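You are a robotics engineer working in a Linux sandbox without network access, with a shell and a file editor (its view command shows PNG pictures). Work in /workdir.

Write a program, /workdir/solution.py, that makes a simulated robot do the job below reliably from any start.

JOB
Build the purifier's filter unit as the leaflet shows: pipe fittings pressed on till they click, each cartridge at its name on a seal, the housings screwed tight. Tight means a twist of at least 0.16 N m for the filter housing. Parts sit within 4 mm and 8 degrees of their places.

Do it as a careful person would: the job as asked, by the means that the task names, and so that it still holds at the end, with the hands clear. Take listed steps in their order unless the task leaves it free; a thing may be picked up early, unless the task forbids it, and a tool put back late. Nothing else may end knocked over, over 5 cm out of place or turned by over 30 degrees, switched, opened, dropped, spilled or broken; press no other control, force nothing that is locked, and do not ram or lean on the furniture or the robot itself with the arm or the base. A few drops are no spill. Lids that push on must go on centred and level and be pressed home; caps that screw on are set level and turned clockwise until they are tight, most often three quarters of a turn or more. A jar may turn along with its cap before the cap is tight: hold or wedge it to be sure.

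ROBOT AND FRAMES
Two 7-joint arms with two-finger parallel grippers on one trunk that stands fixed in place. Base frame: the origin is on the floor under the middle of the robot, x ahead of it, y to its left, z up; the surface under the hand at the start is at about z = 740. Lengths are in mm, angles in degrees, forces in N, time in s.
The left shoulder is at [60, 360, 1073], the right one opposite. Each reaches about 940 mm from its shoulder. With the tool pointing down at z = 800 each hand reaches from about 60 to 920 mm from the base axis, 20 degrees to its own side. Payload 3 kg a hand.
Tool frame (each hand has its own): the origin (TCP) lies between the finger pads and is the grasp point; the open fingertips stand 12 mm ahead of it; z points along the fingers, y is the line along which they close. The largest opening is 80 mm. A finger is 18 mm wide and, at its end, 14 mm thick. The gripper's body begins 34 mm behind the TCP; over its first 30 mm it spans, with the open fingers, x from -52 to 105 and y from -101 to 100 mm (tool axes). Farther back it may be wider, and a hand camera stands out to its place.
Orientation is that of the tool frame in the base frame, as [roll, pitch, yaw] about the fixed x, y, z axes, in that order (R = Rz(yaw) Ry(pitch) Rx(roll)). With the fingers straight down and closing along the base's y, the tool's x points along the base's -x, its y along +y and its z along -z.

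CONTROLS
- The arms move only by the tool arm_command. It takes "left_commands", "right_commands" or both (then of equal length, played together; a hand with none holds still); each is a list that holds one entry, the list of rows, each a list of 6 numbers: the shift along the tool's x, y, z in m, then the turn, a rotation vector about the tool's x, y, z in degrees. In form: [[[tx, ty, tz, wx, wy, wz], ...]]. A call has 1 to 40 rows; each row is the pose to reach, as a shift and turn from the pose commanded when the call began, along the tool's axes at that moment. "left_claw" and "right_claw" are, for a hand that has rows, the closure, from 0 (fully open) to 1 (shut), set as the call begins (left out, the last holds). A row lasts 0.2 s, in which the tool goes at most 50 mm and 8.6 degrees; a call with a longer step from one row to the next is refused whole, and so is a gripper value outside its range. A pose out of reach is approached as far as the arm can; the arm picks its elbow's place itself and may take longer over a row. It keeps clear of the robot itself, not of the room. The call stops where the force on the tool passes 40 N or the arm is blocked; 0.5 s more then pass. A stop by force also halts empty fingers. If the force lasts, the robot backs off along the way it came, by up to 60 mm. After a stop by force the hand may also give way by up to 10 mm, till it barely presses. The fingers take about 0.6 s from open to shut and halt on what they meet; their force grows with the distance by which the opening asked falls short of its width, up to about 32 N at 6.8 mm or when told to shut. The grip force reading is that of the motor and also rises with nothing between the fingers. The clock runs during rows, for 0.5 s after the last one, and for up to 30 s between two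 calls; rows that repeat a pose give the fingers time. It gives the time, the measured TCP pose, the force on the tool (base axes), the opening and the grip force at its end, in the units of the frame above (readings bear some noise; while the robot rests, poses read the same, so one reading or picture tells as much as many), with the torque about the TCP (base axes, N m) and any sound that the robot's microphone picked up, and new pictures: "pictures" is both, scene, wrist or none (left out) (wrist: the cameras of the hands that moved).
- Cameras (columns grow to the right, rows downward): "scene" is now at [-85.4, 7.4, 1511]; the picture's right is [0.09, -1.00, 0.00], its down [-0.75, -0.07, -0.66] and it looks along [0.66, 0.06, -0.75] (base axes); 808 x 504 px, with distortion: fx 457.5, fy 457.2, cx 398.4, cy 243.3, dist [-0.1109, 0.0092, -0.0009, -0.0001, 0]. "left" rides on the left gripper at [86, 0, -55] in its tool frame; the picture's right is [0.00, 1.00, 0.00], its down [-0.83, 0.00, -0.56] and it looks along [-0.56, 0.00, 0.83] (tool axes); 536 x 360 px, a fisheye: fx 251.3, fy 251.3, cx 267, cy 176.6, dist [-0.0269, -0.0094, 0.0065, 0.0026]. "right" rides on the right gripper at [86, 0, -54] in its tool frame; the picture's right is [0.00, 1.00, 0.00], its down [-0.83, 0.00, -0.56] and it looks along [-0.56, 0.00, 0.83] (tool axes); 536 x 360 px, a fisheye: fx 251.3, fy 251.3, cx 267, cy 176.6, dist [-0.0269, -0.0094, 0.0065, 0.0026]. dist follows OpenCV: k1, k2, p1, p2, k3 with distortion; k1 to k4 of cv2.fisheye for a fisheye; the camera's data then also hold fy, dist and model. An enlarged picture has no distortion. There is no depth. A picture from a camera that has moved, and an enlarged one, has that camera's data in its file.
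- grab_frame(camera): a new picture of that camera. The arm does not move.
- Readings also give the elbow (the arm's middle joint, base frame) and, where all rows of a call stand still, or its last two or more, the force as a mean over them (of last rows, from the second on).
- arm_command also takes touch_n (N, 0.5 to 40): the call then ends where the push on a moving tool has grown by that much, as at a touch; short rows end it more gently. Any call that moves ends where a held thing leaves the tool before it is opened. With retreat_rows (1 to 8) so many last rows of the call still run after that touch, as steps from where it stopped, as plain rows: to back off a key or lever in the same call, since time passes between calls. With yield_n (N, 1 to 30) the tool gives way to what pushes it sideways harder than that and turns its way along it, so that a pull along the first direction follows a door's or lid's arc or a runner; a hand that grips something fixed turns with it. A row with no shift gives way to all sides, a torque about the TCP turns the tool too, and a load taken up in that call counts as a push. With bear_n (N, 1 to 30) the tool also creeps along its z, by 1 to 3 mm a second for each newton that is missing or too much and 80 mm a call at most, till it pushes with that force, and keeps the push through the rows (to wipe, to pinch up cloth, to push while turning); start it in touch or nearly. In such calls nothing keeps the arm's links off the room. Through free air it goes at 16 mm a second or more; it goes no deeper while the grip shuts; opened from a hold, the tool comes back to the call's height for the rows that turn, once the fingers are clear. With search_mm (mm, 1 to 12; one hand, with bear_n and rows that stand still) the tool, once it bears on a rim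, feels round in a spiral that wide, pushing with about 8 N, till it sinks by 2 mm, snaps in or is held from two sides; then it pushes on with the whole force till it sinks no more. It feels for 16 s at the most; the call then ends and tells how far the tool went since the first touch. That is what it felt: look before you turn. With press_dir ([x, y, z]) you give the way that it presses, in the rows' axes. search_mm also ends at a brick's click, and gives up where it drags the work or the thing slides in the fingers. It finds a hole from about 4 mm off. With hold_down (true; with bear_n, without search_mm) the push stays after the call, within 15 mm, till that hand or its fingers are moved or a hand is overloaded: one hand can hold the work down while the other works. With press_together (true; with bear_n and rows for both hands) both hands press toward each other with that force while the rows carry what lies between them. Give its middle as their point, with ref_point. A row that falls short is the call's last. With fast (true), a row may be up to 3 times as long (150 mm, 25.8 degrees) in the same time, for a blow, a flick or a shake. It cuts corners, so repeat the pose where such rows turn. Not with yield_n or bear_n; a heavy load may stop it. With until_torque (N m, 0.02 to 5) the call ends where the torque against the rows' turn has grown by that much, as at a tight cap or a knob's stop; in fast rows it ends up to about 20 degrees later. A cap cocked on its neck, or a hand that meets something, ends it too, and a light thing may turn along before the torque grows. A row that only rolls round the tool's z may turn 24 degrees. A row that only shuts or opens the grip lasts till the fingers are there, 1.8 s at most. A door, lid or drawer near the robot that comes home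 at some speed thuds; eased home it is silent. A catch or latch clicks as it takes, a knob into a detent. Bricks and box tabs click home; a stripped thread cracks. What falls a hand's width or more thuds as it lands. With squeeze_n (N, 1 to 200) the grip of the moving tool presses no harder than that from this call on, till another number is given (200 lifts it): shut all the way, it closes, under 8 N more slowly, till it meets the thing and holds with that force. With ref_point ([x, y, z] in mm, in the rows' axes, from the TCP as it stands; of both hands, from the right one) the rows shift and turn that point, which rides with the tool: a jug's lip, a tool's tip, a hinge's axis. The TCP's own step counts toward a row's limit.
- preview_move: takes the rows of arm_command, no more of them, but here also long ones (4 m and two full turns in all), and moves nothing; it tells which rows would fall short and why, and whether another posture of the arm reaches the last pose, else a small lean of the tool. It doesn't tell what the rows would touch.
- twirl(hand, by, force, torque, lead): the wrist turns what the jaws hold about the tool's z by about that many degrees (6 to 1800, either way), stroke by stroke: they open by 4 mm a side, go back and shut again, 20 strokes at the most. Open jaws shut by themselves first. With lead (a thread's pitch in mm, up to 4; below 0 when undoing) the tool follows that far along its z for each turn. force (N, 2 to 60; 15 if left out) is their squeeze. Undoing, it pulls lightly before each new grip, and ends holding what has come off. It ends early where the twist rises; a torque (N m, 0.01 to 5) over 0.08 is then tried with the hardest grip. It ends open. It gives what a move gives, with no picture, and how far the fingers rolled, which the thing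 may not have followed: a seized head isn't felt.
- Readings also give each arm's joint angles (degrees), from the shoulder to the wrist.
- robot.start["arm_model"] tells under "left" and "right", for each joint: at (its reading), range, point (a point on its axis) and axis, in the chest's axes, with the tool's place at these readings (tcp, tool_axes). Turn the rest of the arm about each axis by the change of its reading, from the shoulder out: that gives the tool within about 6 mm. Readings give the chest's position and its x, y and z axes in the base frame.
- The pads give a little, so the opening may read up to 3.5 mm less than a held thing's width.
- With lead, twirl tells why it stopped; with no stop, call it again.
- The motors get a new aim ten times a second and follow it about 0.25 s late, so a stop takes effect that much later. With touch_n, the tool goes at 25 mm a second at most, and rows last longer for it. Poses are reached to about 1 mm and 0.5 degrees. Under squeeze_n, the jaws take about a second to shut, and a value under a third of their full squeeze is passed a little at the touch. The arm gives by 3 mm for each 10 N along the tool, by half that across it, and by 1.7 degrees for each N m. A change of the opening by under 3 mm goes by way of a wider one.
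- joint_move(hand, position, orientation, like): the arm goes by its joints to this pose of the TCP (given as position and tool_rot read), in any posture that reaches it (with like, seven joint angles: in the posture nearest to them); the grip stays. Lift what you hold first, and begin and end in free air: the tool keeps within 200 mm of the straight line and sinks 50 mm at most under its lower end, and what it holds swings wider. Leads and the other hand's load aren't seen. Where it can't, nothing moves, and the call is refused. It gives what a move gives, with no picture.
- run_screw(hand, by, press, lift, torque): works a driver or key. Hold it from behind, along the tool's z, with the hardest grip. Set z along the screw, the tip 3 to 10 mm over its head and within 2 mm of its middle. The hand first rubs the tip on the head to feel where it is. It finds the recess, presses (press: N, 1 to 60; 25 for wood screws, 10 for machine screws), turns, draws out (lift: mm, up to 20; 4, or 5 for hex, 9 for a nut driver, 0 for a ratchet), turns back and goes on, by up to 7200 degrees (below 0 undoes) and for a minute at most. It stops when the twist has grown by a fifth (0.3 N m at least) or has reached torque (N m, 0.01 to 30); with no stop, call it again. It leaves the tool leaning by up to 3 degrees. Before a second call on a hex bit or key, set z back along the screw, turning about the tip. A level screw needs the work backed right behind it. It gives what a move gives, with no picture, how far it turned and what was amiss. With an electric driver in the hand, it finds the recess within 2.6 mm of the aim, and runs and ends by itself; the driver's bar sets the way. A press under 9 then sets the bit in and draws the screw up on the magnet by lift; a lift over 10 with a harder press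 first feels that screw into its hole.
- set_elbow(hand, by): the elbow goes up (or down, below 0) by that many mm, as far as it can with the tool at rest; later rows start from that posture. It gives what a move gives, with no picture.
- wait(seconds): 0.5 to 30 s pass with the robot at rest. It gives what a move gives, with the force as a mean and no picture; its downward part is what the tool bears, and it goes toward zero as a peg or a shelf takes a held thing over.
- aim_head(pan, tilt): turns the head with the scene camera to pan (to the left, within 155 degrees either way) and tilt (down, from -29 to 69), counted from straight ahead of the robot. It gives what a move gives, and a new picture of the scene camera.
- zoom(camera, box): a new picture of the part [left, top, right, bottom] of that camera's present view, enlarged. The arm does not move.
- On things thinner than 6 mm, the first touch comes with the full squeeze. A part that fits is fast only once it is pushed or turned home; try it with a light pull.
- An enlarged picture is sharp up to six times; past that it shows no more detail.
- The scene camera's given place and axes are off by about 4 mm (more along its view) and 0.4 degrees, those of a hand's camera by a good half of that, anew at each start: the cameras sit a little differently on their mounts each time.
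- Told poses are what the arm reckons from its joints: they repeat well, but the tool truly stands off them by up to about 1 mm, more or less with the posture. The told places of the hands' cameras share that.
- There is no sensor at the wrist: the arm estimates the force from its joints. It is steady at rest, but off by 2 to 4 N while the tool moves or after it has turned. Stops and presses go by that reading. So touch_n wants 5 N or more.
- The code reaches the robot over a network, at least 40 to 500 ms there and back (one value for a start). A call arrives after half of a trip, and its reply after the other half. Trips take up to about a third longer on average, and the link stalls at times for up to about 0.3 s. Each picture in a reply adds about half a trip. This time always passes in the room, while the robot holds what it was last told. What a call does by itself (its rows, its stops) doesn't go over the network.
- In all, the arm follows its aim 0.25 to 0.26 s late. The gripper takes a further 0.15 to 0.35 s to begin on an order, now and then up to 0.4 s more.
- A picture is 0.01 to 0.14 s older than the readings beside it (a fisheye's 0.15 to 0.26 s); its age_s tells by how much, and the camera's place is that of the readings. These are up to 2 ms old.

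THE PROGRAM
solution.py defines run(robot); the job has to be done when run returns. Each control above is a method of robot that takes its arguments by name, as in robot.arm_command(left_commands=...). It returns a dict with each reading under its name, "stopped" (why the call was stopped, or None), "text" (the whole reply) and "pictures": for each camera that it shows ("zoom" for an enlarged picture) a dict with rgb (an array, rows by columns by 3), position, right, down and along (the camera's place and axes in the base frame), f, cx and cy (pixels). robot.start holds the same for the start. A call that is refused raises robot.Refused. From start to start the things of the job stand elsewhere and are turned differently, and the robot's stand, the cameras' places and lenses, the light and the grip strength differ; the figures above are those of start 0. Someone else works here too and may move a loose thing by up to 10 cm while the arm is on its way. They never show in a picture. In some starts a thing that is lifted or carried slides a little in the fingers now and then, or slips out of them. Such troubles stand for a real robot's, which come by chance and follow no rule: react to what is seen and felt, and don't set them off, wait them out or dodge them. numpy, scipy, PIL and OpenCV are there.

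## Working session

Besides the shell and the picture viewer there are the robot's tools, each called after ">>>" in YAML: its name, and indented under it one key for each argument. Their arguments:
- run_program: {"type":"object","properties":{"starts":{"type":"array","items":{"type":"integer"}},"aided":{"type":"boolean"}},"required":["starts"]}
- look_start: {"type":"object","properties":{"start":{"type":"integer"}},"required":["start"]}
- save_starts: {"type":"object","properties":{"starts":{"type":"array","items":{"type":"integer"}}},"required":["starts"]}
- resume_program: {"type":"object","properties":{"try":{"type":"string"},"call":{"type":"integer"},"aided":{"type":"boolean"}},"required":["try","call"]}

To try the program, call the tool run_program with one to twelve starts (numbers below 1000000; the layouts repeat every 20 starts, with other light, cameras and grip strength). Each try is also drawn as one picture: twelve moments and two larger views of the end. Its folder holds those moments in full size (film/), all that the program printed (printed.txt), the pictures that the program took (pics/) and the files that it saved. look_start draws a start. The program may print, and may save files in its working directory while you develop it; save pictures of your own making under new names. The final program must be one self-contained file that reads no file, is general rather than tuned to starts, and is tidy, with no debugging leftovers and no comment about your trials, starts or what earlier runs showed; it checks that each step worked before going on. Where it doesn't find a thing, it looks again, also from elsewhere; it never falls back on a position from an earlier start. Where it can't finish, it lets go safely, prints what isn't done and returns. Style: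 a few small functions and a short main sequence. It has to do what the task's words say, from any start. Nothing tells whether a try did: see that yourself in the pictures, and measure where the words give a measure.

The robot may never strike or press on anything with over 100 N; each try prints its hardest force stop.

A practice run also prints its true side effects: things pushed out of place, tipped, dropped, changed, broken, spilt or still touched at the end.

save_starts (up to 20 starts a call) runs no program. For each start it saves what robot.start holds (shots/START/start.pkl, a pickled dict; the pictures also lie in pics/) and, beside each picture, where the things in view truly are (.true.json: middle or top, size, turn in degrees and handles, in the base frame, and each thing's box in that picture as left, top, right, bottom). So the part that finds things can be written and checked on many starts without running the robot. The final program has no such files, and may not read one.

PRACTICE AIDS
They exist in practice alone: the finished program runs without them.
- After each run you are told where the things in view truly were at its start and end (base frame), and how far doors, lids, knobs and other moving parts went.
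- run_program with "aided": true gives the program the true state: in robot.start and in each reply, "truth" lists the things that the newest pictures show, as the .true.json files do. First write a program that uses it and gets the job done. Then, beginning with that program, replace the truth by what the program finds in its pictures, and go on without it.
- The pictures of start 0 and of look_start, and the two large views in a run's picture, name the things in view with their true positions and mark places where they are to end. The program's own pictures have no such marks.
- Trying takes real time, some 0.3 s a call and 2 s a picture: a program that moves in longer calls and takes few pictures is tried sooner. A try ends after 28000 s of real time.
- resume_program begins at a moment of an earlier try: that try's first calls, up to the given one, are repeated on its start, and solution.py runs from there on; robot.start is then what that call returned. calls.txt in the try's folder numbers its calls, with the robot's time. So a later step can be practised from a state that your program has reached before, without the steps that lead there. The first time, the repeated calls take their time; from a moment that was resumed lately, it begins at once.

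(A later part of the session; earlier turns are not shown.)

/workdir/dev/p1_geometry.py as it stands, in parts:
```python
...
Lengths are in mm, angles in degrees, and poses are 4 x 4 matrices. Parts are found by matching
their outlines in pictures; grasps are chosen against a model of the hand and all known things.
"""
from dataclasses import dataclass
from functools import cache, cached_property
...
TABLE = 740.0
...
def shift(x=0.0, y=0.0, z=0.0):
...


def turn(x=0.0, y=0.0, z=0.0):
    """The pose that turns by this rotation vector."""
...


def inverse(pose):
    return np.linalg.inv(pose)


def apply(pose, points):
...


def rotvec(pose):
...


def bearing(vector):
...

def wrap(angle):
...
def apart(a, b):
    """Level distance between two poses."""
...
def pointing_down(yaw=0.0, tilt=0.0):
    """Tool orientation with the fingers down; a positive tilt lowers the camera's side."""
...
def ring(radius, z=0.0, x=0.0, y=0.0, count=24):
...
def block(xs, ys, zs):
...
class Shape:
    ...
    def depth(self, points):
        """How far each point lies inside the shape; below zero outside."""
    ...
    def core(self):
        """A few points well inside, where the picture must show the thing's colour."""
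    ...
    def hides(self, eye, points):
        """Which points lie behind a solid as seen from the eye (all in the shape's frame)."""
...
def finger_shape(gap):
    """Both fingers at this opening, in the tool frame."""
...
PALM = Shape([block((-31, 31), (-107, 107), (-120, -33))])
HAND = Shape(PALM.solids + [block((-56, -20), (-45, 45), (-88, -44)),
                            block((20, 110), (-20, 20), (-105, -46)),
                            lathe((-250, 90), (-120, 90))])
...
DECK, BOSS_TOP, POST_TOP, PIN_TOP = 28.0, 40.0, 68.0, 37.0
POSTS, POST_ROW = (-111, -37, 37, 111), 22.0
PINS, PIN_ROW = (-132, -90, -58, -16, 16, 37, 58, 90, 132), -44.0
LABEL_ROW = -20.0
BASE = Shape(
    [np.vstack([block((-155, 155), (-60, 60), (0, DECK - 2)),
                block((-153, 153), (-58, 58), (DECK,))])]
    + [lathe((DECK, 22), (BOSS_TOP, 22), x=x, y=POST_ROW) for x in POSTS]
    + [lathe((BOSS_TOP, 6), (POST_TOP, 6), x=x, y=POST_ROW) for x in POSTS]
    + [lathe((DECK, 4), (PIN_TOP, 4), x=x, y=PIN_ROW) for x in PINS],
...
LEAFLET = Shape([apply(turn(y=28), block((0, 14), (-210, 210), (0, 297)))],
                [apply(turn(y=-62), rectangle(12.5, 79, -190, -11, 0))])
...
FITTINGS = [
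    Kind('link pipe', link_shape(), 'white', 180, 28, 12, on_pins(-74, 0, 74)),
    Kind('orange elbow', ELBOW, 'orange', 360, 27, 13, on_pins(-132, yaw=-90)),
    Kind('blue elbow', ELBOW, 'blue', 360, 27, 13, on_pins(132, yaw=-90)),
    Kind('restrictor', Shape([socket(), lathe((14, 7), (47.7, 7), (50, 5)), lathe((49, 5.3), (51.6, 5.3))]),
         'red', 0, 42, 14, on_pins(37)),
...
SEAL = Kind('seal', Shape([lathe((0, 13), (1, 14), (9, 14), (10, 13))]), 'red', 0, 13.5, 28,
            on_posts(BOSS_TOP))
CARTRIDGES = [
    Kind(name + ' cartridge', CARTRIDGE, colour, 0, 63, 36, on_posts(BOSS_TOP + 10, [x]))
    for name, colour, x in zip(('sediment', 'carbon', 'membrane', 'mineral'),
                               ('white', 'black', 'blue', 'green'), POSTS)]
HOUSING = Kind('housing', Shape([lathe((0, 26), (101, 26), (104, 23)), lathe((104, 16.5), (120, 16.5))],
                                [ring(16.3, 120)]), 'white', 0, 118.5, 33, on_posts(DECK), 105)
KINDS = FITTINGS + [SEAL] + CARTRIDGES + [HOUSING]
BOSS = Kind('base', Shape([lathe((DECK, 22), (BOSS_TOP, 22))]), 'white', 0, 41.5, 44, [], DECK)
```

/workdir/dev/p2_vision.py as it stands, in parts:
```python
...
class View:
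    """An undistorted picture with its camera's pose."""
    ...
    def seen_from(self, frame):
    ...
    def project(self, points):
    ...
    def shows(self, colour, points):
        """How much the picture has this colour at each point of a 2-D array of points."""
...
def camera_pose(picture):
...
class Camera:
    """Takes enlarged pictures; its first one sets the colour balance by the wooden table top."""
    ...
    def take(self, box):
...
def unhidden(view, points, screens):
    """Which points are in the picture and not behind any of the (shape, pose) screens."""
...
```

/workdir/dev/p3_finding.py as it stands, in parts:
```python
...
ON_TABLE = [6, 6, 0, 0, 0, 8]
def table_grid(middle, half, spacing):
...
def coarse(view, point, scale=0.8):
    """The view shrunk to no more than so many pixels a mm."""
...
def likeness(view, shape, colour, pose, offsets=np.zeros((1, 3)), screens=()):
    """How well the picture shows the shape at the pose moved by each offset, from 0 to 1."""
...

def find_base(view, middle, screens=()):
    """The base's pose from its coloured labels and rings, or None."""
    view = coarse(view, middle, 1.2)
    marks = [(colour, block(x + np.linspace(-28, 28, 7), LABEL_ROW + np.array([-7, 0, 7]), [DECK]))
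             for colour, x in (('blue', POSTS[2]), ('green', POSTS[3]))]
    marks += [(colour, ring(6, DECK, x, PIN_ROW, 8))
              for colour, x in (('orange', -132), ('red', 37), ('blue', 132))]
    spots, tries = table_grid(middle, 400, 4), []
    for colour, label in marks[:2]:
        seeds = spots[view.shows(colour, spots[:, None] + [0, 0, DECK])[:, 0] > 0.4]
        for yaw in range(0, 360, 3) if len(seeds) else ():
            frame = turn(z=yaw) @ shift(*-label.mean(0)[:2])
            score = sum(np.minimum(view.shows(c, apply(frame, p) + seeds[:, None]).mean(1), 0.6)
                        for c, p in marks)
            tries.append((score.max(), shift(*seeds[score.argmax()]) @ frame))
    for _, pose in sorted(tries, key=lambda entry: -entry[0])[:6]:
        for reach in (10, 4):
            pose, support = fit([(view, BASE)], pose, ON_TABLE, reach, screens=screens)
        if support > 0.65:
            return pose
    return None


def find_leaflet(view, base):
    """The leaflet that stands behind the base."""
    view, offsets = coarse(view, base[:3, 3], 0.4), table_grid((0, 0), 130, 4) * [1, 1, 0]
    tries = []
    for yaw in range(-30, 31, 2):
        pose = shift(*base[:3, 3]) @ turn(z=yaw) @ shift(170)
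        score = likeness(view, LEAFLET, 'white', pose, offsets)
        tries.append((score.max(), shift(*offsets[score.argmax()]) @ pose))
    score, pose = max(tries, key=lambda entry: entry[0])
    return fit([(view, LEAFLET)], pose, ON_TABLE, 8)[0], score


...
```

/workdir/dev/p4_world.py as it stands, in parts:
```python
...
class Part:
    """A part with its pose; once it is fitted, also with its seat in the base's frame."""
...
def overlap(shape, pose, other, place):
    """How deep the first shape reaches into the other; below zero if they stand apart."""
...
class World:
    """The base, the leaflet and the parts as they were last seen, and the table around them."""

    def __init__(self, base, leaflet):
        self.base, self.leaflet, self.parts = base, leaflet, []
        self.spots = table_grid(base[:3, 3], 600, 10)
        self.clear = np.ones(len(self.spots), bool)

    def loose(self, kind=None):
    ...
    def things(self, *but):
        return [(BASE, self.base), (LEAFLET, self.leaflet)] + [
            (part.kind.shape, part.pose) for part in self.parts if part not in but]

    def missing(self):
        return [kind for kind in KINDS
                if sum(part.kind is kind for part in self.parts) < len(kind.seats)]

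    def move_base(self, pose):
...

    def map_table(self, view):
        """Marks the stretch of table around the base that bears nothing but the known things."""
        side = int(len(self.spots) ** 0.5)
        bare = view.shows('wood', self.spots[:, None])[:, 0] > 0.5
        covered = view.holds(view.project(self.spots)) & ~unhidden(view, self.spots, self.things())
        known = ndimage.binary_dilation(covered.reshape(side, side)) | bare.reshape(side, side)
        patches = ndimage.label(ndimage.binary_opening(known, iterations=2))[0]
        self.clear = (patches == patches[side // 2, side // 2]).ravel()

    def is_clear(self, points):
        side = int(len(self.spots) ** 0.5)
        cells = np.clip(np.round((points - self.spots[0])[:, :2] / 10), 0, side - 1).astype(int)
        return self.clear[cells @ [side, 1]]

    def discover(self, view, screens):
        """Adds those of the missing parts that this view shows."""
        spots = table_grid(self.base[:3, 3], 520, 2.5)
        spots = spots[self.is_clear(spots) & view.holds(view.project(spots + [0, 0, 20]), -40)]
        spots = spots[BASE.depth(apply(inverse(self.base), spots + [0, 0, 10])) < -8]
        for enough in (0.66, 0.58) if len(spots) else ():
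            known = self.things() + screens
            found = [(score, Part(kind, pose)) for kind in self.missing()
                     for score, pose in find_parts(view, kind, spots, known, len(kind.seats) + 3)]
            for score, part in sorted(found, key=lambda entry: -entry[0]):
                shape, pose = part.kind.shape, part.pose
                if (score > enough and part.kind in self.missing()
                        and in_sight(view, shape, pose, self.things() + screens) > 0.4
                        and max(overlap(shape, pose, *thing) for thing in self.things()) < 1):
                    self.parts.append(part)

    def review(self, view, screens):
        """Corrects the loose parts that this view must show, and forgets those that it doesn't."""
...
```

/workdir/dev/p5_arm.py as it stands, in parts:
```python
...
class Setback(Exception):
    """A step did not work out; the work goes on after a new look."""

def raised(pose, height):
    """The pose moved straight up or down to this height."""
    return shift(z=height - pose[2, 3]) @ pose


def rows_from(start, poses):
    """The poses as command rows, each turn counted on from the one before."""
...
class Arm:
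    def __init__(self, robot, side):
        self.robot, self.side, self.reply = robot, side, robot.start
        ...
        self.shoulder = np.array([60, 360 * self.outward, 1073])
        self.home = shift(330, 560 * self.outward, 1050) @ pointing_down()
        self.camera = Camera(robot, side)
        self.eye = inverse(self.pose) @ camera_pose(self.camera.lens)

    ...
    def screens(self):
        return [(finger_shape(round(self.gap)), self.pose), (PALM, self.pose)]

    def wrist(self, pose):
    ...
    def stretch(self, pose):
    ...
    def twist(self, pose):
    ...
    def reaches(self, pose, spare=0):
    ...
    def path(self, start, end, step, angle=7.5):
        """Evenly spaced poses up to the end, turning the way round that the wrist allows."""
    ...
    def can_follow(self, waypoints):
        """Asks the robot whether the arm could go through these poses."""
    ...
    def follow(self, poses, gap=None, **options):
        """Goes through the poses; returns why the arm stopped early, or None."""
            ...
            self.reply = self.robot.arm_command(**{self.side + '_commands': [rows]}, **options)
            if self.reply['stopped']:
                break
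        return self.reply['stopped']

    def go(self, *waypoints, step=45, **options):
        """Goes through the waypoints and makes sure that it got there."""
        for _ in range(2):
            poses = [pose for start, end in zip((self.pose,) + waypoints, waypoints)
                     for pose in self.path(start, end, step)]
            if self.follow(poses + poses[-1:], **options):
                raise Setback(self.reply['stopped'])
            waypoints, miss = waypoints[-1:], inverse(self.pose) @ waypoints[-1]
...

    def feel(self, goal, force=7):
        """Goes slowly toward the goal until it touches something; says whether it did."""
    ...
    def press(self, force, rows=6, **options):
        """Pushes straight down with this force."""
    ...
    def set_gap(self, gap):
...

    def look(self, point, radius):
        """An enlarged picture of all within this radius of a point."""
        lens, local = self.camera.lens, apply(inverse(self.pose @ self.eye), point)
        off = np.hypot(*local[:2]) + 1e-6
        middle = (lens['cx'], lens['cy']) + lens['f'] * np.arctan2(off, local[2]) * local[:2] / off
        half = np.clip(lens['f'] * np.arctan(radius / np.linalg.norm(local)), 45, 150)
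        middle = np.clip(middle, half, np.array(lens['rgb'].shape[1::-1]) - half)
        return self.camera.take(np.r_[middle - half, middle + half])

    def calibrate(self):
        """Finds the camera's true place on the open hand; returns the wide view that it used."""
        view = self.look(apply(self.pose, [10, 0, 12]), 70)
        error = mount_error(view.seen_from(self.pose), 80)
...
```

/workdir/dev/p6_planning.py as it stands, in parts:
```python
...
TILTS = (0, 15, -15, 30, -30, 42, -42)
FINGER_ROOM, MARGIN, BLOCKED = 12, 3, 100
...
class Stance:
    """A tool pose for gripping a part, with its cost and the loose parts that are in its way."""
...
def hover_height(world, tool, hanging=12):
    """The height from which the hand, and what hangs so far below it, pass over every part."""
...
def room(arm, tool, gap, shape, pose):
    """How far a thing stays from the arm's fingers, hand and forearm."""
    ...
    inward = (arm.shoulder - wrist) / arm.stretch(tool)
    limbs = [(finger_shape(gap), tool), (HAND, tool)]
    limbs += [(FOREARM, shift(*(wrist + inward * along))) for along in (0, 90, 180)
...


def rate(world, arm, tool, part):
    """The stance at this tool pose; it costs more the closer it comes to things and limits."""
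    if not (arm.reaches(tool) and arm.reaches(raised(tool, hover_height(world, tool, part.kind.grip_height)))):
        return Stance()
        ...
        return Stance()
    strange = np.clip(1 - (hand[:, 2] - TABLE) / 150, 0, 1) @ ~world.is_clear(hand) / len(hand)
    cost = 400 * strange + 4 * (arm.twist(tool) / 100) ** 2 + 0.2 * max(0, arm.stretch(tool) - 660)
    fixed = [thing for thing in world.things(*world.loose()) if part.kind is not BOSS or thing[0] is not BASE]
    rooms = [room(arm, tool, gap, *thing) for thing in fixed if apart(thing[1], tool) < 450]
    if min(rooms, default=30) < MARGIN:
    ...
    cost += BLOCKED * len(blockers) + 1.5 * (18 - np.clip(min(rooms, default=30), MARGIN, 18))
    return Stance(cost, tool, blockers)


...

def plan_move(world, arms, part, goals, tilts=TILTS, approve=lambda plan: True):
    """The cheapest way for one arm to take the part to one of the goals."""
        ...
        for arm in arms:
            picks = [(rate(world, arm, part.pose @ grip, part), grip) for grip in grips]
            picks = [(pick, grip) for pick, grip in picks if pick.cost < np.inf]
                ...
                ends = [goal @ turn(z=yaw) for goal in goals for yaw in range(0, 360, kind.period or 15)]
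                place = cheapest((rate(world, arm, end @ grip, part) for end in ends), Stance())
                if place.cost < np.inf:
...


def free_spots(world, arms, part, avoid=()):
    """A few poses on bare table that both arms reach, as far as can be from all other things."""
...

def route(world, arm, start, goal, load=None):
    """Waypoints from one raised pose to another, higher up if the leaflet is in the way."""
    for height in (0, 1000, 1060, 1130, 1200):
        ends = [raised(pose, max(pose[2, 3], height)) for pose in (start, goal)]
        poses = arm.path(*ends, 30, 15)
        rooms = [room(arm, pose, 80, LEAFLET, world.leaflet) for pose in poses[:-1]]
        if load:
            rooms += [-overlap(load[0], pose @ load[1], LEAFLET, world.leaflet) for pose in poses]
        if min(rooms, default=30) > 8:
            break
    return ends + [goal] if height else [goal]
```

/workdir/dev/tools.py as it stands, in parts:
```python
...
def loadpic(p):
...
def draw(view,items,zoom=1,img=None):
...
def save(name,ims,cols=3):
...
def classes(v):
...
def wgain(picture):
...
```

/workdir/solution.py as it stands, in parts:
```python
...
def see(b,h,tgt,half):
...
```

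```bash
cd /workdir; python3 - <<'E'
import re
def sub(f,*pairs):
    s=open(f).read()
    for a,b in pairs:
        assert a in s,(f,a)
        s=s.replace(a,b)
    open(f,'w').write(s)
s=open('dev/p3_finding.py').read()
a=s.index('def find_base'); b=s.index('def find_leaflet')
s=s[:a]+'''def guess_base(view):
    """The poses at which the picture best shows the base's coloured labels and rings."""
    marks = [(colour, block(x + np.linspace(-28, 28, 7), LABEL_ROW + np.array([-7, 0, 7]), [DECK]))
             for colour, x in (('blue', POSTS[2]), ('green', POSTS[3]))]
    marks += [(colour, ring(6, DECK, x, PIN_ROW, 8))
              for colour, x in (('orange', -132), ('red', 37), ('blue', 132))]
    spots, tries = table_grid((650, 0), 550, 4), []
    for colour, label in marks[:2]:
        seeds = spots[view.shows(colour, spots[:, None] + [0, 0, DECK])[:, 0] > 0.4]
        for yaw in range(0, 360, 3) if len(seeds) else ():
            frame = turn(z=yaw) @ shift(*-label.mean(0)[:2])
            score = sum(np.minimum(view.shows(c, apply(frame, p) + seeds[:, None]).mean(1), 0.6)
                        for c, p in marks)
            tries.append((score.max(), shift(*seeds[score.argmax()]) @ frame))
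    return [pose for _, pose in sorted(tries, key=lambda entry: -entry[0])[:6]]


def best_shift(view, shape, colour, pose, half, screens=()):
    """The pose moved over the table by up to so far, to where the picture best shows the shape."""
    offsets = table_grid((0, 0), half, 2) * [1, 1, 0]
    score = likeness(coarse(view, pose[:3, 3]), shape, colour, pose, offsets, screens)
    return shift(*offsets[score.argmax()]) @ pose


'''+s[b:]
s=s.replace("return fit([(view, LEAFLET)], pose, ON_TABLE, 8)[0], score","return fit([(view, LEAFLET)], pose, ON_TABLE, 8)[0]").replace("score, pose = max(tries, key=lambda entry: entry[0])","pose = max(tries, key=lambda entry: entry[0])[1]")
open('dev/p3_finding.py','w').write(s)
sub('dev/p4_world.py',
('''    def __init__(self, base, leaflet):
        self.base, self.leaflet, self.parts = base, leaflet, []
        self.spots = table_grid(base[:3, 3], 600, 10)
''','''    def __init__(self):
        self.base, self.leaflet, self.parts, self.carried = None, None, [], None
        self.spots = table_grid((650, 0), 700, 10)
'''),
('''        return [(BASE, self.base), (LEAFLET, self.leaflet)] + [
            (part.kind.shape, part.pose) for part in self.parts if part not in but]
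''','''        fixed = [(BASE, self.base), (LEAFLET, self.leaflet)]
        return [thing for thing in fixed if thing[1] is not None] + [
            (part.kind.shape, part.pose) for part in self.parts if part not in but]
'''),
('''        return [kind for kind in KINDS
                if sum(part.kind is kind for part in self.parts) < len(kind.seats)]
''','''        known = [part.kind for part in self.parts] + [self.carried]
        return [kind for kind in KINDS if known.count(kind) < len(kind.seats)]
'''),
('''    def map_table(''','''    def fit_base(self, view, screens, pose, reach, pivot=None):
        """Takes the base to be near this pose if the view bears that out."""
        screens = screens + [(part.kind.shape, part.pose if part.seat is None else pose @ part.seat)
                             for part in self.parts]
        pose = raised(pose, TABLE)
        if reach > 5:
            pose = best_shift(view, BASE, 'white', pose, reach, screens)
            pose = fit([(view, BASE)], pose, ON_TABLE, 6, screens=screens)[0]
        pose, support = fit([(view, BASE)], pose, [2, 2, 0.7, 0, 0, 1], 2.5, pivot, screens)
        if support > 0.6:
            self.move_base(pose)
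        return support > 0.6

    def find_base(self, view, screens=()):
        if self.base is not None and self.fit_base(view, list(screens), self.base, 20):
            return True
        return any(self.fit_base(view, list(screens), pose, 8) for pose in guess_base(view))

    def map_table('''),
('''        self.clear = (patches == patches[side // 2, side // 2]).ravel()
''','''        self.clear = patches.ravel() == patches.ravel()[self.cell(self.base[None, :3, 3])]
'''),
('''    def is_clear(self, points):
        side''','''    def cell(self, points):
        side'''),
("        return self.clear[cells @ [side, 1]]\n","        return cells @ [side, 1]\n"),
("self.is_clear(spots)","self.clear[self.cell(spots)]"))
sub('dev/p5_arm.py',
('''def raised(pose, height):
    """The pose moved straight up or down to this height."""
    return shift(z=height - pose[2, 3]) @ pose


''',''),
('''        self.camera = Camera(robot, side)
''','''        self.camera, self.load, self.heard = Camera(robot, side), None, ''
'''),
('''        return [(finger_shape(round(self.gap)), self.pose), (PALM, self.pose)]
''','''        hand = [(finger_shape(round(self.gap)), self.pose), (PALM, self.pose)]
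        return hand + ([(self.load.kind.shape, self.pose @ self.load.pose)] if self.load else [])
'''),
('''            if self.reply['stopped']:
                break
''','''            self.heard += ' '.join(re.findall('heard:.*', self.reply['text']))
            if self.reply['stopped']:
                break
'''),
('''            poses = [pose for start, end in zip((self.pose,) + waypoints, waypoints)
                     for pose in self.path(start, end, step)]
            if self.follow(poses + poses[-1:], **options):
''','''            poses = [pose for start, end in zip((self.pose,) + waypoints, waypoints)
                     for pose in self.path(start, end, step) + [end]]
            if self.follow(poses, **options):
'''),
('''    def look(self, point, radius):
        """An enlarged picture of all within this radius of a point."""
        lens, local = self.camera.lens, apply(inverse(self.pose @ self.eye), point)
        off = np.hypot(*local[:2]) + 1e-6
        middle = (lens['cx'], lens['cy']) + lens['f'] * np.arctan2(off, local[2]) * local[:2] / off
        half = np.clip(lens['f'] * np.arctan(radius / np.linalg.norm(local)), 45, 150)
        middle = np.clip(middle, half, np.array(lens['rgb'].shape[1::-1]) - half)
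''','''    def look(self, points):
        """An enlarged picture that holds these points."""
        lens, local = self.camera.lens, apply(inverse(self.pose @ self.eye), points)
        off = np.hypot(local[:, :1], local[:, 1:2]) + 1e-6
        pixels = lens['f'] * np.arctan2(off, local[:, 2:]) * local[:, :2] / off
        half = np.clip(np.ptp(pixels, axis=0).max() / 2 + 12, 45, 165)
        middle = (pixels.min(0) + pixels.max(0)) / 2 + (lens['cx'], lens['cy'])
        middle = np.clip(middle, half, np.array(lens['rgb'].shape[1::-1]) - half)
'''),
("self.look(apply(self.pose, [10, 0, 12]), 70)","self.look(apply(self.pose, block([10], [-62, 62], [-20, 90])))"))
sub('dev/p1_geometry.py',
("from dataclasses","import re\nfrom dataclasses"),
("def inverse(pose):",'''def raised(pose, height):
    """The pose moved straight up or down to this height."""
    return shift(z=height - pose[2, 3]) @ pose


def inverse(pose):'''),
("'white', 0, 41.5, 44, [], DECK)","'white', 360, 41.5, 44, [], DECK)"))
sub('dev/p6_planning.py',
("limbs = [(finger_shape(gap), tool), (HAND, tool)]","limbs = [(finger_shape(gap), shift(z=MARGIN) @ tool), (HAND, tool)]"),
('''def rate(world, arm, tool, part):
    """The stance at this tool pose; it costs more the closer it comes to things and limits."""
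''','''def rate(world, arm, part, pose, grip):
    """The stance that grips the part at this pose; it costs more near things and limits."""
    tool = pose @ grip
'''),
("~world.is_clear(hand)","~world.clear[world.cell(hand)]"),
("    fixed = [thing for thing in world.things(*world.loose()) if part.kind is not BOSS or thing[0] is not BASE]\n","    fixed = world.things(part, *world.loose())\n"),
('''    return Stance(cost, tool, blockers)''','''    eye, core = (shift(z=25) @ tool @ arm.eye)[:3, 3], apply(pose, part.kind.shape.core[:20])
    hidden = [other.kind.shape.hides(apply(inverse(other.pose), eye), apply(inverse(other.pose), core))
              for other in world.parts if other not in [part] + blockers and 30 < apart(other.pose, pose) < 130]
    return Stance(cost + 50 * np.any(hidden + [core[:, 0] > np.inf], 0).mean(), tool, blockers)'''),
("rate(world, arm, part.pose @ grip, part)","rate(world, arm, part, part.pose, grip)"),
("rate(world, arm, end @ grip, part)","rate(world, arm, part, end, grip)"),
(", tilts=TILTS, approve=lambda plan: True):",", tilts=TILTS):"),
('''def route(world, arm, start, goal, load=None):
    """Waypoints from one raised pose to another, higher up if the leaflet is in the way."""
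    for height in (0, 1000, 1060, 1130, 1200):
        ends = [raised(pose, max(pose[2, 3], height)) for pose in (start, goal)]
        poses = arm.path(*ends, 30, 15)
        rooms = [room(arm, pose, 80, LEAFLET, world.leaflet) for pose in poses[:-1]]
        if load:
            rooms += [-overlap(load[0], pose @ load[1], LEAFLET, world.leaflet) for pose in poses]
        if min(rooms, default=30) > 8:
            break
    return ends + [goal] if height else [goal]
''','''def route(world, arm, goal):
    """Waypoints up, across and down to over the goal, higher up if the leaflet is in the way."""
    hanging = arm.load.kind.grip_height + 5 if arm.load else 12
    goal = raised(goal, max(goal[2, 3], hover_height(world, goal, hanging)))
    lowest = max(goal[2, 3], hover_height(world, arm.pose, hanging))
    for height in np.arange(lowest, 1200, 40):
        ends = [raised(arm.pose, max(height, arm.pose[2, 3])), raised(goal, height)]
        poses = arm.path(*ends, 30, 15) if world.leaflet is not None else []
        rooms = [room(arm, pose, 80, LEAFLET, world.leaflet) for pose in poses[:-1]]
        rooms += [-overlap(arm.load.kind.shape, pose @ arm.load.pose, LEAFLET, world.leaflet)
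                  for pose in poses if arm.load]
        if min(rooms, default=30) > 8:
            break
    return ends + [goal]
'''))
E
cat > dev/p7_work.py <<'E'


# ---------------------------------------------------------------- looking around

def around(pose, radius):
    return apply(shift(*pose[:3, 3]), ring(radius, count=8))


def corners(shape, pose):
    return apply(pose, shape.corners)


class Bench:
    """The arms and the head camera, and what is known of the table."""

    def __init__(self, robot):
        self.robot, self.world, self.head = robot, World(), Camera(robot, 'scene')
        self.arms = [Arm(robot, side) for side in ('left', 'right')]

    def park(self, arms):
        for arm in arms:
            if np.linalg.norm(arm.pose[:3, 3] - arm.home[:3, 3]) > 10:
                arm.go(*route(self.world, arm, arm.home), gap=None if arm.load else 80)

    def travel(self, arm, goal, gap=None):
        self.park(other for other in self.arms if other is not arm)
        arm.go(*route(self.world, arm, goal), gap=gap)

    def overview(self):
        """The head camera's picture of the table around the base, with the arms out of the way."""
        self.park(self.arms)
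        lens, middle = self.head.lens, self.world.base[1, 3]
        view = View(lens['rgb'], camera_pose(lens), lens['f'], (lens['cx'], lens['cy']))
        pixels = view.project(np.array([[x, middle + y, z] for y in (-390, 390)
                                        for x, z in ((300, TABLE), (960, TABLE + 130))]))
        return self.head.take(np.r_[pixels.min(0), pixels.max(0)])

    def first_survey(self):
        """Finds the base and the leaflet, and puts the three cameras in agreement."""
        world = self.world
        self.park(self.arms)
        for pan in (0, 35, -35):
            self.robot.aim_head(pan=pan, tilt=50)
            if world.find_base(self.head.take([0, 0, 9999, 9999])):
                break
        else:
            raise Setback('the base is not in sight')
        self.head.lens = self.robot.aim_head(pan=bearing(world.base[:, 3]), tilt=50)['pictures']['scene']
        for arm in self.arms:
            self.travel(arm, shift(-150, 60 * arm.outward, 250) @ shift(*world.base[:3, 3]) @ pointing_down())
            world.find_base(arm.calibrate(), arm.screens())
        base, view = world.base, self.overview()
        world.find_base(view)
        self.head.error = shift(*((base - world.base)[:3, 3] @ view.pose[:3, :3]))
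        view = View(view.rgb, view.pose @ self.head.error, view.focal, view.centre)
        world.base, world.leaflet = base, find_leaflet(view, base)
        world.discover(view, [])
        world.map_table(view)

    def best_viewpoint(self, unseen):
        """The arm and pose whose camera would show most of these table spots, and which those are."""
        world, options = self.world, []
        for arm, x, y, yaw in product(self.arms, (-250, -120, 0, 100), range(-300, 301, 100), range(0, 360, 90)):
            tool = shift(x, y, 250) @ shift(*world.base[:3, 3]) @ pointing_down(yaw)
            if arm.reaches(tool) and room(arm, tool, 80, LEAFLET, world.leaflet) > 15:
                view = View(np.empty((400, 400)), tool @ arm.eye, 300, (200, 200))
                screens = world.things() + [(finger_shape(80), tool), (PALM, tool)]
                shown = unhidden(view, unseen.reshape(-1, 3), screens).reshape(len(unseen), -1).all(1)
                options.append((arm, tool, shown))
        return max(options, key=lambda option: option[2].sum())

    def find_all(self):
        """Looks for the missing parts with the head camera, then with the hands where it can't see."""
        world = self.world
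        if not world.missing():
            return
        view = self.overview()
        world.find_base(view)
        world.review(view, [])
        spots = table_grid(world.base[:3, 3], 400, 25)
        spots = spots[world.clear[world.cell(spots)]]
        spots = spots[np.all([shape.depth(apply(inverse(pose), spots + [0, 0, 8])) < -15
                              for shape, pose in world.things()], 0)]
        spots = spots[:, None] + ring(12, 8, count=4)
        unseen = spots[~unhidden(view, spots.reshape(-1, 3), world.things()).reshape(-1, 4).all(1)]
        for _ in range(10):
            if not world.missing():
                return
            arm, tool, shown = self.best_viewpoint(unseen)
            if shown.any():
                self.travel(arm, tool, gap=80)
                world.review(arm.look(unseen[shown].reshape(-1, 3)), arm.screens())
            unseen = unseen[~shown] if shown.any() and not shown.all() else spots
        if world.missing():
            raise Setback('not found: ' + ', '.join(kind.name for kind in world.missing()))


# ---------------------------------------------------------------- handling parts

def choose_plan(bench, parts, goals, tilts=TILTS):
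    """The cheapest plan for any of the parts that the robot says it can follow, or None."""
    plans = [plan for part in parts for plan in plan_move(bench.world, bench.arms, part, goals(part), tilts)]
    for plan in sorted(plans, key=lambda plan: plan.cost)[:6]:
        if plan.grip[2, 2] < -0.999:
            return plan
        bench.park(arm for arm in bench.arms if arm is not plan.arm)
        ends = [plan.part.pose @ plan.grip, plan.goal @ plan.grip]
        height = hover_height(bench.world, ends[0], plan.part.kind.grip_height + 5)
        if plan.arm.can_follow([pose for end in ends
                                for pose in (raised(end, height), end, raised(end, height))]):
            return plan
    return None


def close_in(bench, plan):
    """Comes down around the part, looking twice on the way, and grips it."""
    world, arm, part, kind = bench.world, plan.arm, plan.part, plan.part.kind
    bench.travel(arm, part.pose @ plan.grip, gap=kind.grip_width + FINGER_ROOM)
    for radius, above in ((130, 25), (40, 0)):
        view = arm.look(np.vstack([around(part.pose, radius), corners(kind.shape, part.pose)]))
        if kind is BOSS and not world.find_base(view, arm.screens()):
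            raise Setback('the base is gone')
        world.review(view, arm.screens())
        stance = rate(world, arm, part, part.pose, plan.grip)
        if part not in world.parts or stance.cost == np.inf or stance.blockers:
            raise Setback('things stand otherwise than planned')
        arm.go(raised(stance.tool, arm.pose[2, 3]), step=15)
        if arm.feel(shift(z=above) @ stance.tool, 8) and arm.pose[2, 3] > stance.tool[2, 3] + 3:
            raise Setback('the hand met something')
    arm.set_gap(0)
    if not -4 < arm.gap - kind.grip_width < 2.5:
        raise Setback('the fingers missed the part')


def pick_up(bench, plan):
    close_in(bench, plan)
    bench.world.parts.remove(plan.part)
    bench.world.carried, plan.arm.load = plan.part.kind, Part(plan.part.kind, inverse(plan.grip))
    plan.arm.go(shift(z=20) @ plan.arm.pose, step=10)


def measure_load(arm, view):
    """Finds how the part sits between the fingers."""
    kind = arm.load.kind
    if abs(arm.gap - kind.grip_width) > 4:
        raise Setback('the part has slipped out')
    screens = [(finger_shape(round(arm.gap)), np.eye(4)), (PALM, np.eye(4))]
    spread = [1, 0.5, 2, 0.5, 1, 3 if kind.period else 0]
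    arm.load.pose, support = fit([(view.seen_from(arm.pose), kind.shape)], arm.load.pose, spread,
                                 3, np.zeros(3), screens)
    return support


def line_up(bench, arm, goal, above, on_base):
    """Brings the held part to so far over its goal, which may be given in the base's frame.

    Returns the tool pose at which the part would be at the goal.
    """
    world, shape = bench.world, arm.load.kind.shape

    def place():
        return world.base @ goal if on_base else goal

    bench.travel(arm, place() @ inverse(arm.load.pose))
    for radius in (120, 55):
        view = arm.look(np.vstack([around(place(), radius), corners(shape, arm.pose @ arm.load.pose)]))
        measure_load(arm, view)
        if on_base and not (world.fit_base(view, arm.screens(), world.base, 3, place()[:3, 3])
                            or world.find_base(view, arm.screens())):
            raise Setback('the base is not where it was')
        world.review(view, arm.screens())
        stance = rate(world, arm, arm.load, place(), inverse(arm.load.pose))
        if stance.cost == np.inf or stance.blockers:
            raise Setback('the way down is blocked')
        arm.go(raised(stance.tool, arm.pose[2, 3]), step=15)
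        if radius > 100 and arm.feel(shift(z=above) @ stance.tool, 8):
            raise Setback('the part met something')
    return stance.tool


def let_go(bench, arm, seat=None):
    """Opens the fingers and lifts them off; returns the part as it now stands."""
    world, kind = bench.world, arm.load.kind
    part = Part(kind, standing(arm.pose @ arm.load.pose) if seat is None else world.base @ seat, seat)
    arm.set_gap(kind.grip_width + FINGER_ROOM)
    arm.load = world.carried = None
    world.parts.append(part)
    arm.go(shift(z=30) @ arm.pose, step=15)
    return part


def standing(pose):
    return shift(pose[0, 3], pose[1, 3], TABLE) @ turn(z=bearing(pose[:, 0]))


def put_down(bench, arm, spot):
    tool = line_up(bench, arm, spot, 12, on_base=False)
    arm.feel(shift(z=-2) @ tool, 5)
    part = let_go(bench, arm)
    bench.world.review(arm.look(np.vstack([around(part.pose, 45), corners(part.kind.shape, part.pose)])),
                       arm.screens())


def clear_plan(bench, parts, goals, tilts=TILTS, avoid=(), depth=0):
    """A plan with nothing in its way; first sets aside the loose parts that hinder it."""
    for _ in range(5):
        plan = choose_plan(bench, parts, goals, tilts)
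        if plan is None or not plan.blockers:
            return plan
        if depth > 2:
            break
        hands = [(HAND, pose @ plan.grip) for pose in (plan.part.pose, plan.goal)]
        set_aside(bench, plan.blockers[0], list(avoid) + hands, depth + 1)
    raise Setback('the way cannot be cleared')


def set_aside(bench, part, avoid=(), depth=0):
    """Takes a loose part to a free spot that both arms reach."""
    plan = clear_plan(bench, [part], lambda _: free_spots(bench.world, bench.arms, part, avoid),
                      avoid=avoid, depth=depth)
    if plan is None:
        raise Setback(f'the {part.kind.name} cannot be moved')
    pick_up(bench, plan)
    put_down(bench, plan.arm, plan.goal)


def recover(bench):
    """Frees the hands after a setback: what one still holds is set down on the table."""
    for arm in bench.arms:
        if arm.load and abs(arm.gap - arm.load.kind.grip_width) < 4:
            load, grip = arm.load, inverse(arm.load.pose)
            spots = [spot @ turn(z=yaw) for spot in free_spots(bench.world, bench.arms, load)
                     for yaw in range(0, 360, load.kind.period or 30)]
            put_down(bench, arm, min(spots, key=lambda spot: rate(bench.world, arm, load, spot, grip).cost))
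        elif arm.pose[2, 3] < hover_height(bench.world, arm.pose) - 5:
            arm.load = bench.world.carried = None
            arm.set_gap(min(80, round(arm.gap) + FINGER_ROOM))
            arm.go(raised(arm.pose, hover_height(bench.world, arm.pose)), step=15)
        elif arm.load:
            arm.load = bench.world.carried = None


# ---------------------------------------------------------------- the steps of the job

def pull_needed(bench):
    """How far the base must come toward the robot for a hand to stand over each of its posts."""
    for pull in range(0, 150, 5):
        tools = [raised(shift(-pull) @ bench.world.base @ seat @ pointing_down(), 1030)
                 for seat in HOUSING.seats]
        if all(min(arm.stretch(tool) for arm in bench.arms) < 705 for tool in tools):
            break
    return pull


def fetch_base(bench):
    """Slides the base nearer by one of its bosses if its posts are out of reach."""
    world, pull = bench.world, pull_needed(bench)
    if not pull:
        return
    slide = shift(-pull - 8)
    way = [(BASE, shift(-along) @ world.base) for along in np.linspace(0, pull + 8, 4)]
    for part in world.loose():
        if max(overlap(part.kind.shape, part.pose, *thing) for thing in way[1:]) > -15:
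            set_aside(bench, part, way)
    seats = [shift(x, POST_ROW) @ turn(z=yaw) for x in POSTS[1:3] for yaw in (0, 45, 90, 135)]
    bosses = [Part(BOSS, world.base @ seat, seat) for seat in seats]
    plan = clear_plan(bench, bosses, lambda boss: [slide @ boss.pose], avoid=way)
    if plan is None:
        raise Setback('the base is out of reach')
    world.parts.append(plan.part)
    try:
        close_in(bench, plan)
    finally:
        world.parts.remove(plan.part)
    plan.arm.feel(slide @ plan.arm.pose, 25)
    world.move_base(plan.arm.pose @ inverse(plan.part.seat @ plan.grip))
    plan.arm.set_gap(BOSS.grip_width + FINGER_ROOM)
    bench.travel(plan.arm, plan.arm.pose)
    world.base = standing(world.base)
    world.find_base(plan.arm.look(corners(BASE, world.base)), plan.arm.screens())
    if pull_needed(bench):
        raise Setback('the base did not come near enough')


def push_on(arm, tool, force, slack):
    """Presses the held part down its pin or post, feeling for the hole if it stays too high."""
    arm.feel(shift(z=-1) @ tool, 6)
    arm.press(force)
    if arm.pose[2, 3] - tool[2, 3] > slack:
        arm.press(force, search_mm=4)
    if arm.pose[2, 3] - tool[2, 3] > slack:
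        raise Setback('the part does not go on')


def screw_tight(arm, tool):
    """Turns the held housing clockwise, stroke by stroke, until it resists twice running."""
    resisted = False
    for _ in range(12):
        start = arm.pose
        angles = np.linspace(0, arm.twist(start) + 140, 14)[1:]
        stopped = arm.follow([start @ turn(z=angle) for angle in angles], bear_n=6, until_torque=0.3)
        if stopped and resisted and arm.twist(start) - arm.twist(arm.pose) < 30:
            return
        resisted = bool(stopped)
        place = shift(*arm.pose[:2, 3], max(arm.pose[2, 3], tool[2, 3]) + 0.5)
        arm.follow([place @ pointing_down(bearing(arm.pose[:, 1]) - 90)], gap=HOUSING.grip_width + 10)
        if arm.twist(arm.pose) < -60 or not stopped:
            start = arm.pose
            angles = np.linspace(0, arm.twist(start) - 140, 14)[1:]
            if arm.follow([start @ turn(z=angle) for angle in angles]):
                raise Setback('the hand met something while turning back')
        arm.set_gap(0)
    raise Setback('the housing does not get tight')


def install(bench, kind, seat):
    """Brings a part of this kind to its seat and fastens it there."""
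    world, tilts = bench.world, TILTS[:1] if kind is HOUSING else TILTS
    plan = clear_plan(bench, world.loose(kind), lambda _: [world.base @ seat], tilts)
    if plan is None:
        set_aside(bench, min(world.loose(kind), key=lambda part: apart(part.pose, world.base @ seat)))
        plan = clear_plan(bench, world.loose(kind), lambda _: [world.base @ seat], tilts)
    if plan is None:
        raise Setback('no grasp leads to the seat')
    arm, goal = plan.arm, inverse(world.base) @ plan.goal
    pick_up(bench, plan)
    entry = (POST_TOP if kind is SEAL or kind in CARTRIDGES else BOSS_TOP) - seat[2, 3]
    tool = line_up(bench, arm, goal, entry + 7, on_base=True)
    arm.heard = ''
    if kind is HOUSING:
        push_on(arm, tool, 6, 10)
        screw_tight(arm, tool)
    else:
        push_on(arm, tool, 20 if kind in FITTINGS else 8, 3)
    if kind in FITTINGS and 'snap' not in arm.heard:
        raise Setback('no click was heard')
    part = let_go(bench, arm, goal)
    check_seat(bench, arm, part)


def check_seat(bench, arm, part):
    world, shape = bench.world, part.kind.shape
    view = arm.look(np.vstack([around(part.pose, 50), corners(shape, part.pose)]))
    world.fit_base(view, arm.screens(), world.base, 3, part.pose[:3, 3])
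    screens = world.things(part) + arm.screens()
    pose, support = fit([(view, shape)], part.pose, [0.5, 0.5, 4, 0, 0, 6 if part.kind.period else 0], 4, screens=screens)
    miss = inverse(part.pose) @ pose
    print('   seat', part.kind.name, miss[:3, 3].round(1), rotvec(miss).round(1), round(support, 2))


def persist(bench, step, *arguments):
    """Does a step, and again after each setback, a few times at most."""
    for _ in range(7):
        try:
            recover(bench)
            bench.find_all()
            return step(bench, *arguments)
        except Setback as setback:
            print('setback:', setback)
    raise Setback('too many setbacks')


def run(robot):
    bench = Bench(robot)
    to_do = [(kind, seat) for kind in KINDS for seat in kind.seats]
    try:
        bench.first_survey()
        persist(bench, fetch_base)
        while to_do:
            persist(bench, install, *to_do[0])
            print('fitted:', to_do.pop(0)[0].name)
    except Setback as setback:
        print(f'stopped ({setback}); not fitted:', ', '.join(kind.name for kind, _ in to_do))
    recover(bench)
    bench.park(bench.arms)
E
cat > dev/hook.py <<'E'


# ---- development hook (not part of the final program)
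import pickle, time, traceback
LOG=[]; NOTES=[]
np.set_printoptions(precision=2,suppress=True,linewidth=200)
class Spy:
    def __init__(s,r): s._r=r; s.start=r.start; s.Refused=r.Refused; s.n=0; s.truth=r.start.get('truth',[]); s.t=0; s.bench=None
    def __getattr__(s,name):
        def call(**kw):
            b=s.bench; state=None
            if name=='zoom' and b:
                w=b.world; state=dict(base=w.base,leaflet=w.leaflet,parts=[(p.kind.name,p.pose,p.seat) for p in w.parts],arms={a.side:(a.pose,a.gap,a.load and (a.load.kind.name,a.load.pose),a.camera.error,a.camera.gain) for a in b.arms},head=(b.head.error,b.head.gain),where=[f.name for f in traceback.extract_stack()][-6:-2])
            r=getattr(s._r,name)(**kw); s.n+=1; s.t=r.get('t',s.t)
            if 'truth' in r and r.get('pictures'): s.truth=r['truth']
            LOG.append((s.n,name,kw,{k:v for k,v in r.items() if k!='pictures'},state))
            if name=='arm_command' and (r['stopped'] or 'heard' in r['text']):
                h='left' if 'left_commands' in kw else 'right'
                say('  call',{k:v for k,v in kw.items() if 'commands' not in k and k!='press_dir'},r[h+'_position'],r[h+'_wrist_force'],r[h+'_finger_gap'],(r['stopped'] or '')[:75],re.findall('heard:.*',r['text']))
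            return r
        return call
def say(*a): print('[%d %.0fs]'%(SPY.n,SPY.t),*a)
def true_near(name,pose):
    c=[t for t in SPY.truth if name.split()[0] in t['name']]
    return min(c,key=lambda t:np.hypot(*(pose[:2,3]-t['centre'][:2]))) if c else None
def wrapfn(name,after=None,before=None):
    f=globals()[name]
    def g(*a,**k):
        if before: before(*a,**k)
        r=f(*a,**k)
        if after: after(r,*a,**k)
        return r
    globals()[name]=g
def b_close(bench,plan): say('PICK',plan.part.kind.name,plan.arm.side,plan.part.pose[:2,3].round(),'->',plan.goal[:3,3].round(),'cost %.0f tilt %.0f yaw %.0f->%.0f'%(plan.cost,np.degrees(np.arcsin(-plan.grip[2,0])),bearing((plan.part.pose@plan.grip)[:,1])-90,bearing((plan.goal@plan.grip)[:,1])-90))
def a_close(r,bench,plan):
    t=true_near(plan.part.kind.name,plan.part.pose); say('  gripped gap',plan.arm.gap,t and ('err',(plan.part.pose[:2,3]-t['centre'][:2]).round(1)))
def a_load(r,arm,view):
    P=arm.pose@arm.load.pose; t=true_near(arm.load.kind.name,P); c=apply(P,[0,0,arm.load.kind.shape.top/2])
    say('  load',arm.load.pose[:3,3],'tilt %.1f sup %.2f'%(np.degrees(np.arccos(min(1,P[2,2]))),r),t and ('err',(c-t['centre']).round(1),'true tilt',t['tilt']))
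def a_line(r,bench,arm,*a,**k):
    t=true_near('base',bench.world.base); B=bench.world.base
    say('  lined up',r[:3,3],t and ('base err',(B[:3,3]-[*t['centre'][:2],740]).round(1),round(wrap(bearing(B[:,0])-t['yaw']),1)))
def a_push(r,arm,tool,*a): say('  pushed',(arm.pose-tool)[:3,3],arm.heard)
wrapfn('close_in',a_close,b_close); wrapfn('measure_load',a_load); wrapfn('line_up',a_line); wrapfn('push_on',a_push)
_run=run; _init=Bench.__init__
def init(s,robot): _init(s,robot); robot.bench=s
Bench.__init__=init
def run(robot):
    global SPY
    SPY=Spy(robot); t=time.time()
    try: _run(SPY)
    except Done: pass
    finally:
        pickle.dump(LOG,open('log.pkl','wb')); say('end; real',round(time.time()-t),'cpu',round(time.process_time()))
class Done(Exception): pass
LIMIT=__LIMIT__
def b_inst(bench,kind,seat):
    if len(bench.world.parts)-len(bench.world.loose())>=LIMIT: raise Done
wrapfn('install',None,b_inst)
E
cat > dev/build.sh <<'E'
#!/bin/bash
cd /workdir; cat dev/p[1-9]_*.py > solution.py
if [ -n "$1" ]; then sed "s/__LIMIT__/$1/" dev/hook.py >> solution.py; fi
python3 -c "import solution" && wc -l solution.py
E
chmod +x dev/build.sh; dev/build.sh 7
```

```text
1367 solution.py
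```

>>> run_program:
  starts: [0]
  aided: true

```text
start 0: the program ran to its end; ended at 14 s after 8 calls; force stops 0; side effects: none; picture: runs/009_start0/film.png
truly, at the start (base frame, mm): filter base middle [683.0, 13.0, 774.0], turned -90.0 degrees; rubber seal middle [479.0, 130.0, 745.0], turned -145.0 degrees; sediment cartridge middle [569.0, -233.0, 776.0], turned -21.0 degrees; rubber seal middle [568.0, -41.0, 745.0], turned 40.0 degrees; carbon cartridge middle [527.0, 293.0, 776.0], turned -108.0 degrees; rubber seal middle [557.0, 177.0, 745.0], turned -178.0 degrees; membrane cartridge middle [583.0, 84.0, 776.0], turned 85.0 degrees; rubber seal middle [405.0, -273.0, 745.0], turned 121.0 degrees; mineral cartridge middle [648.0, -281.0, 776.0], turned -151.0 degrees; filter housing middle [653.0, 265.0, 800.0], turned -149.0 degrees; filter housing middle [745.0, -219.0, 800.0], turned -83.0 degrees; filter housing middle [743.0, 238.0, 800.0], turned -101.0 degrees; filter housing middle [838.0, -296.0, 800.0], turned -135.0 degrees; link pipe middle [528.0, -103.0, 757.0], turned 5.0 degrees; link pipe middle [426.0, 12.0, 757.0], turned 24.0 degrees; link pipe middle [470.0, -103.0, 757.0], turned -95.0 degrees
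truly, at the end (base frame, mm): filter base middle [683.0, 13.0, 774.0], turned -90.0 degrees; rubber seal middle [479.0, 130.0, 745.0], turned -145.0 degrees; sediment cartridge middle [569.0, -233.0, 776.0], turned -21.0 degrees; rubber seal middle [568.0, -41.0, 745.0], turned 40.0 degrees; carbon cartridge middle [527.0, 293.0, 776.0], turned -108.0 degrees; rubber seal middle [557.0, 177.0, 745.0], turned -178.0 degrees; membrane cartridge middle [583.0, 84.0, 776.0], turned 85.0 degrees; rubber seal middle [405.0, -273.0, 745.0], turned 121.0 degrees; mineral cartridge middle [648.0, -281.0, 776.0], turned -151.0 degrees; filter housing middle [653.0, 265.0, 800.0], turned -149.0 degrees; filter housing middle [745.0, -219.0, 800.0], turned -83.0 degrees; filter housing middle [743.0, 238.0, 800.0], turned -101.0 degrees; filter housing middle [838.0, -296.0, 800.0], turned -135.0 degrees; link pipe middle [528.0, -103.0, 757.0], turned 5.0 degrees; link pipe middle [426.0, 12.0, 757.0], turned 24.0 degrees; link pipe middle [470.0, -103.0, 757.0], turned -95.0 degrees
stopped (the base is not in sight); not fitted: link pipe, link pipe, link pipe, orange elbow, blue elbow, restrictor, seal, seal, seal, seal, sediment cartridge, carbon cartridge, membrane cartridge, mineral cartridge, housing, housing, housing, housing
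[8 14s] end; real 26 cpu 4
```

```bash
cd /workdir; ls runs/009_start0/pics; cat > dev/all.py <<'E'
import sys; sys.path.insert(0,'/workdir')
import glob
for f in sorted(glob.glob('/workdir/dev/p[1-9]_*.py'))+['/workdir/dev/tools.py']: exec(compile(open(f).read(),f,'exec'))
E
cat > dev/t12.py <<'E'
exec(open('/workdir/dev/all.py').read())
z=sorted(glob.glob('runs/009_start0/pics/*zoom.png'))[0]; v=View.of(loadpic(z)); print(v.focal,wgain(loadpic(z)))
G=guess_base(v); 
for P in G[:3]:
    Q=best_shift(v,BASE,'white',P,8); R,q=fit([(v,BASE)],Q,ON_TABLE,6); R2,q2=fit([(v,BASE)],R,[2,2,.7,0,0,1],2.5); print(P[:2,3],bearing(P[:,0]),Q[:2,3],R[:2,3],q,q2)
save('a.png',[draw(v,[(BASE,G[0])]),classes(v)],2)
E
python3 dev/t12.py
```

```text
000_left.json
000_left.png
000_right.json
000_right.png
000_scene.json
000_scene.png
004_scene.json
004_scene.png
005_zoom.json
005_zoom.png
006_scene.json
006_scene.png
007_zoom.json
007_zoom.png
008_scene.json
008_scene.png
009_zoom.json
009_zoom.png
389.2 [1.12 1.04 0.96]
[658.83 102.17] -129.00000000000003 [666.83 102.17] [663.45 102.35] 0.44360902255639095 0.449438202247191
[663.62  96.11] -131.99999999999997 [667.62  98.11] [670.04  97.88] 0.4564393939393939 0.4696969696969697
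[657.93 108.18] -126.00000000000003 [665.93 104.18] [663.51 103.94] 0.43622920517560076 0.412962962962963
```

View /workdir/dev/a.png

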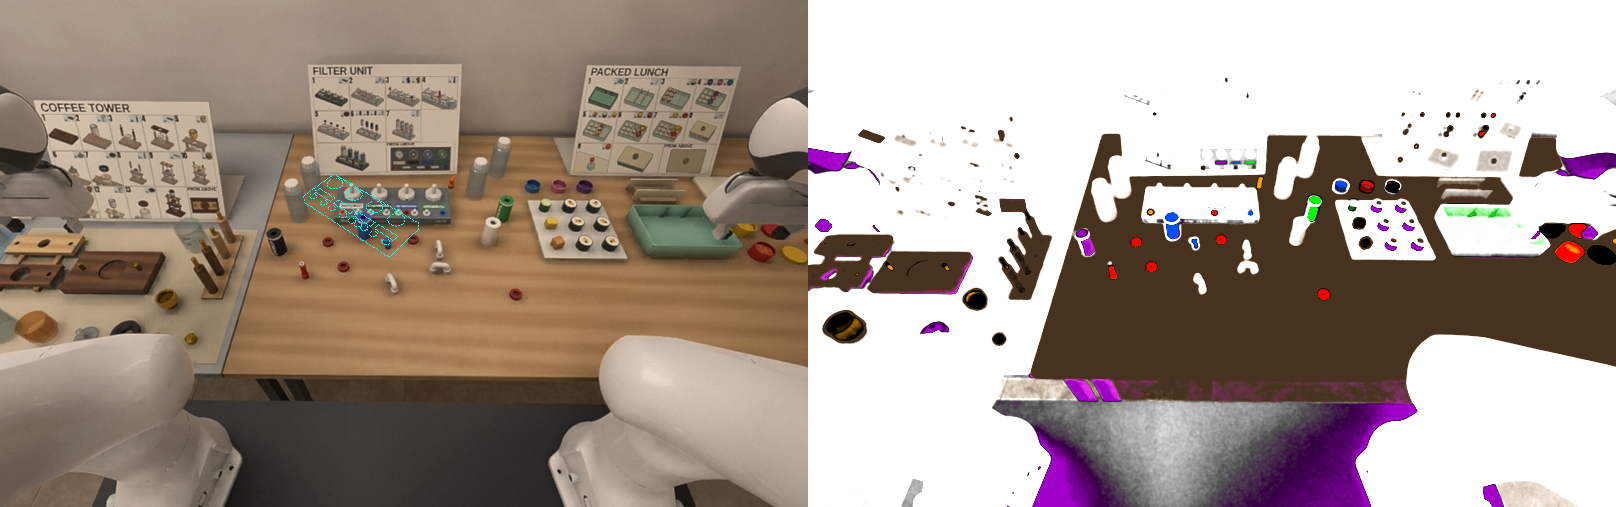

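```bash
cd /workdir; cat > dev/sub.py <<'E'
def sub(f,*pairs):
    f='/workdir/dev/'+f; s=open(f).read()
    for a,b in pairs:
        assert a in s,(f,a)
        s=s.replace(a,b)
    open(f,'w').write(s)
def cut(f,a,b,new):
    f='/workdir/dev/'+f; s=open(f).read(); i=s.index(a); j=s.index(b,i) if b else len(s)
    open(f,'w').write(s[:i]+new+s[j:])
E
cd dev; python3 - <<'E'
from sub import *
sub('p7_work.py',('''        for pan in (0, 35, -35):
            self.robot.aim_head(pan=pan, tilt=50)
            if world.find_base(self.head.take([0, 0, 9999, 9999])):
''','''        middle = np.outer([0.27, 0.73], self.head.lens['rgb'].shape[1::-1]).ravel()
        for pan in (0, 25, -25):
            self.robot.aim_head(pan=pan, tilt=46)
            if world.find_base(self.head.take(middle)):
'''))
sub('p5_arm.py',("560 * self","600 * self"))
E
./build.sh 7
```

```text
1368 solution.py
```

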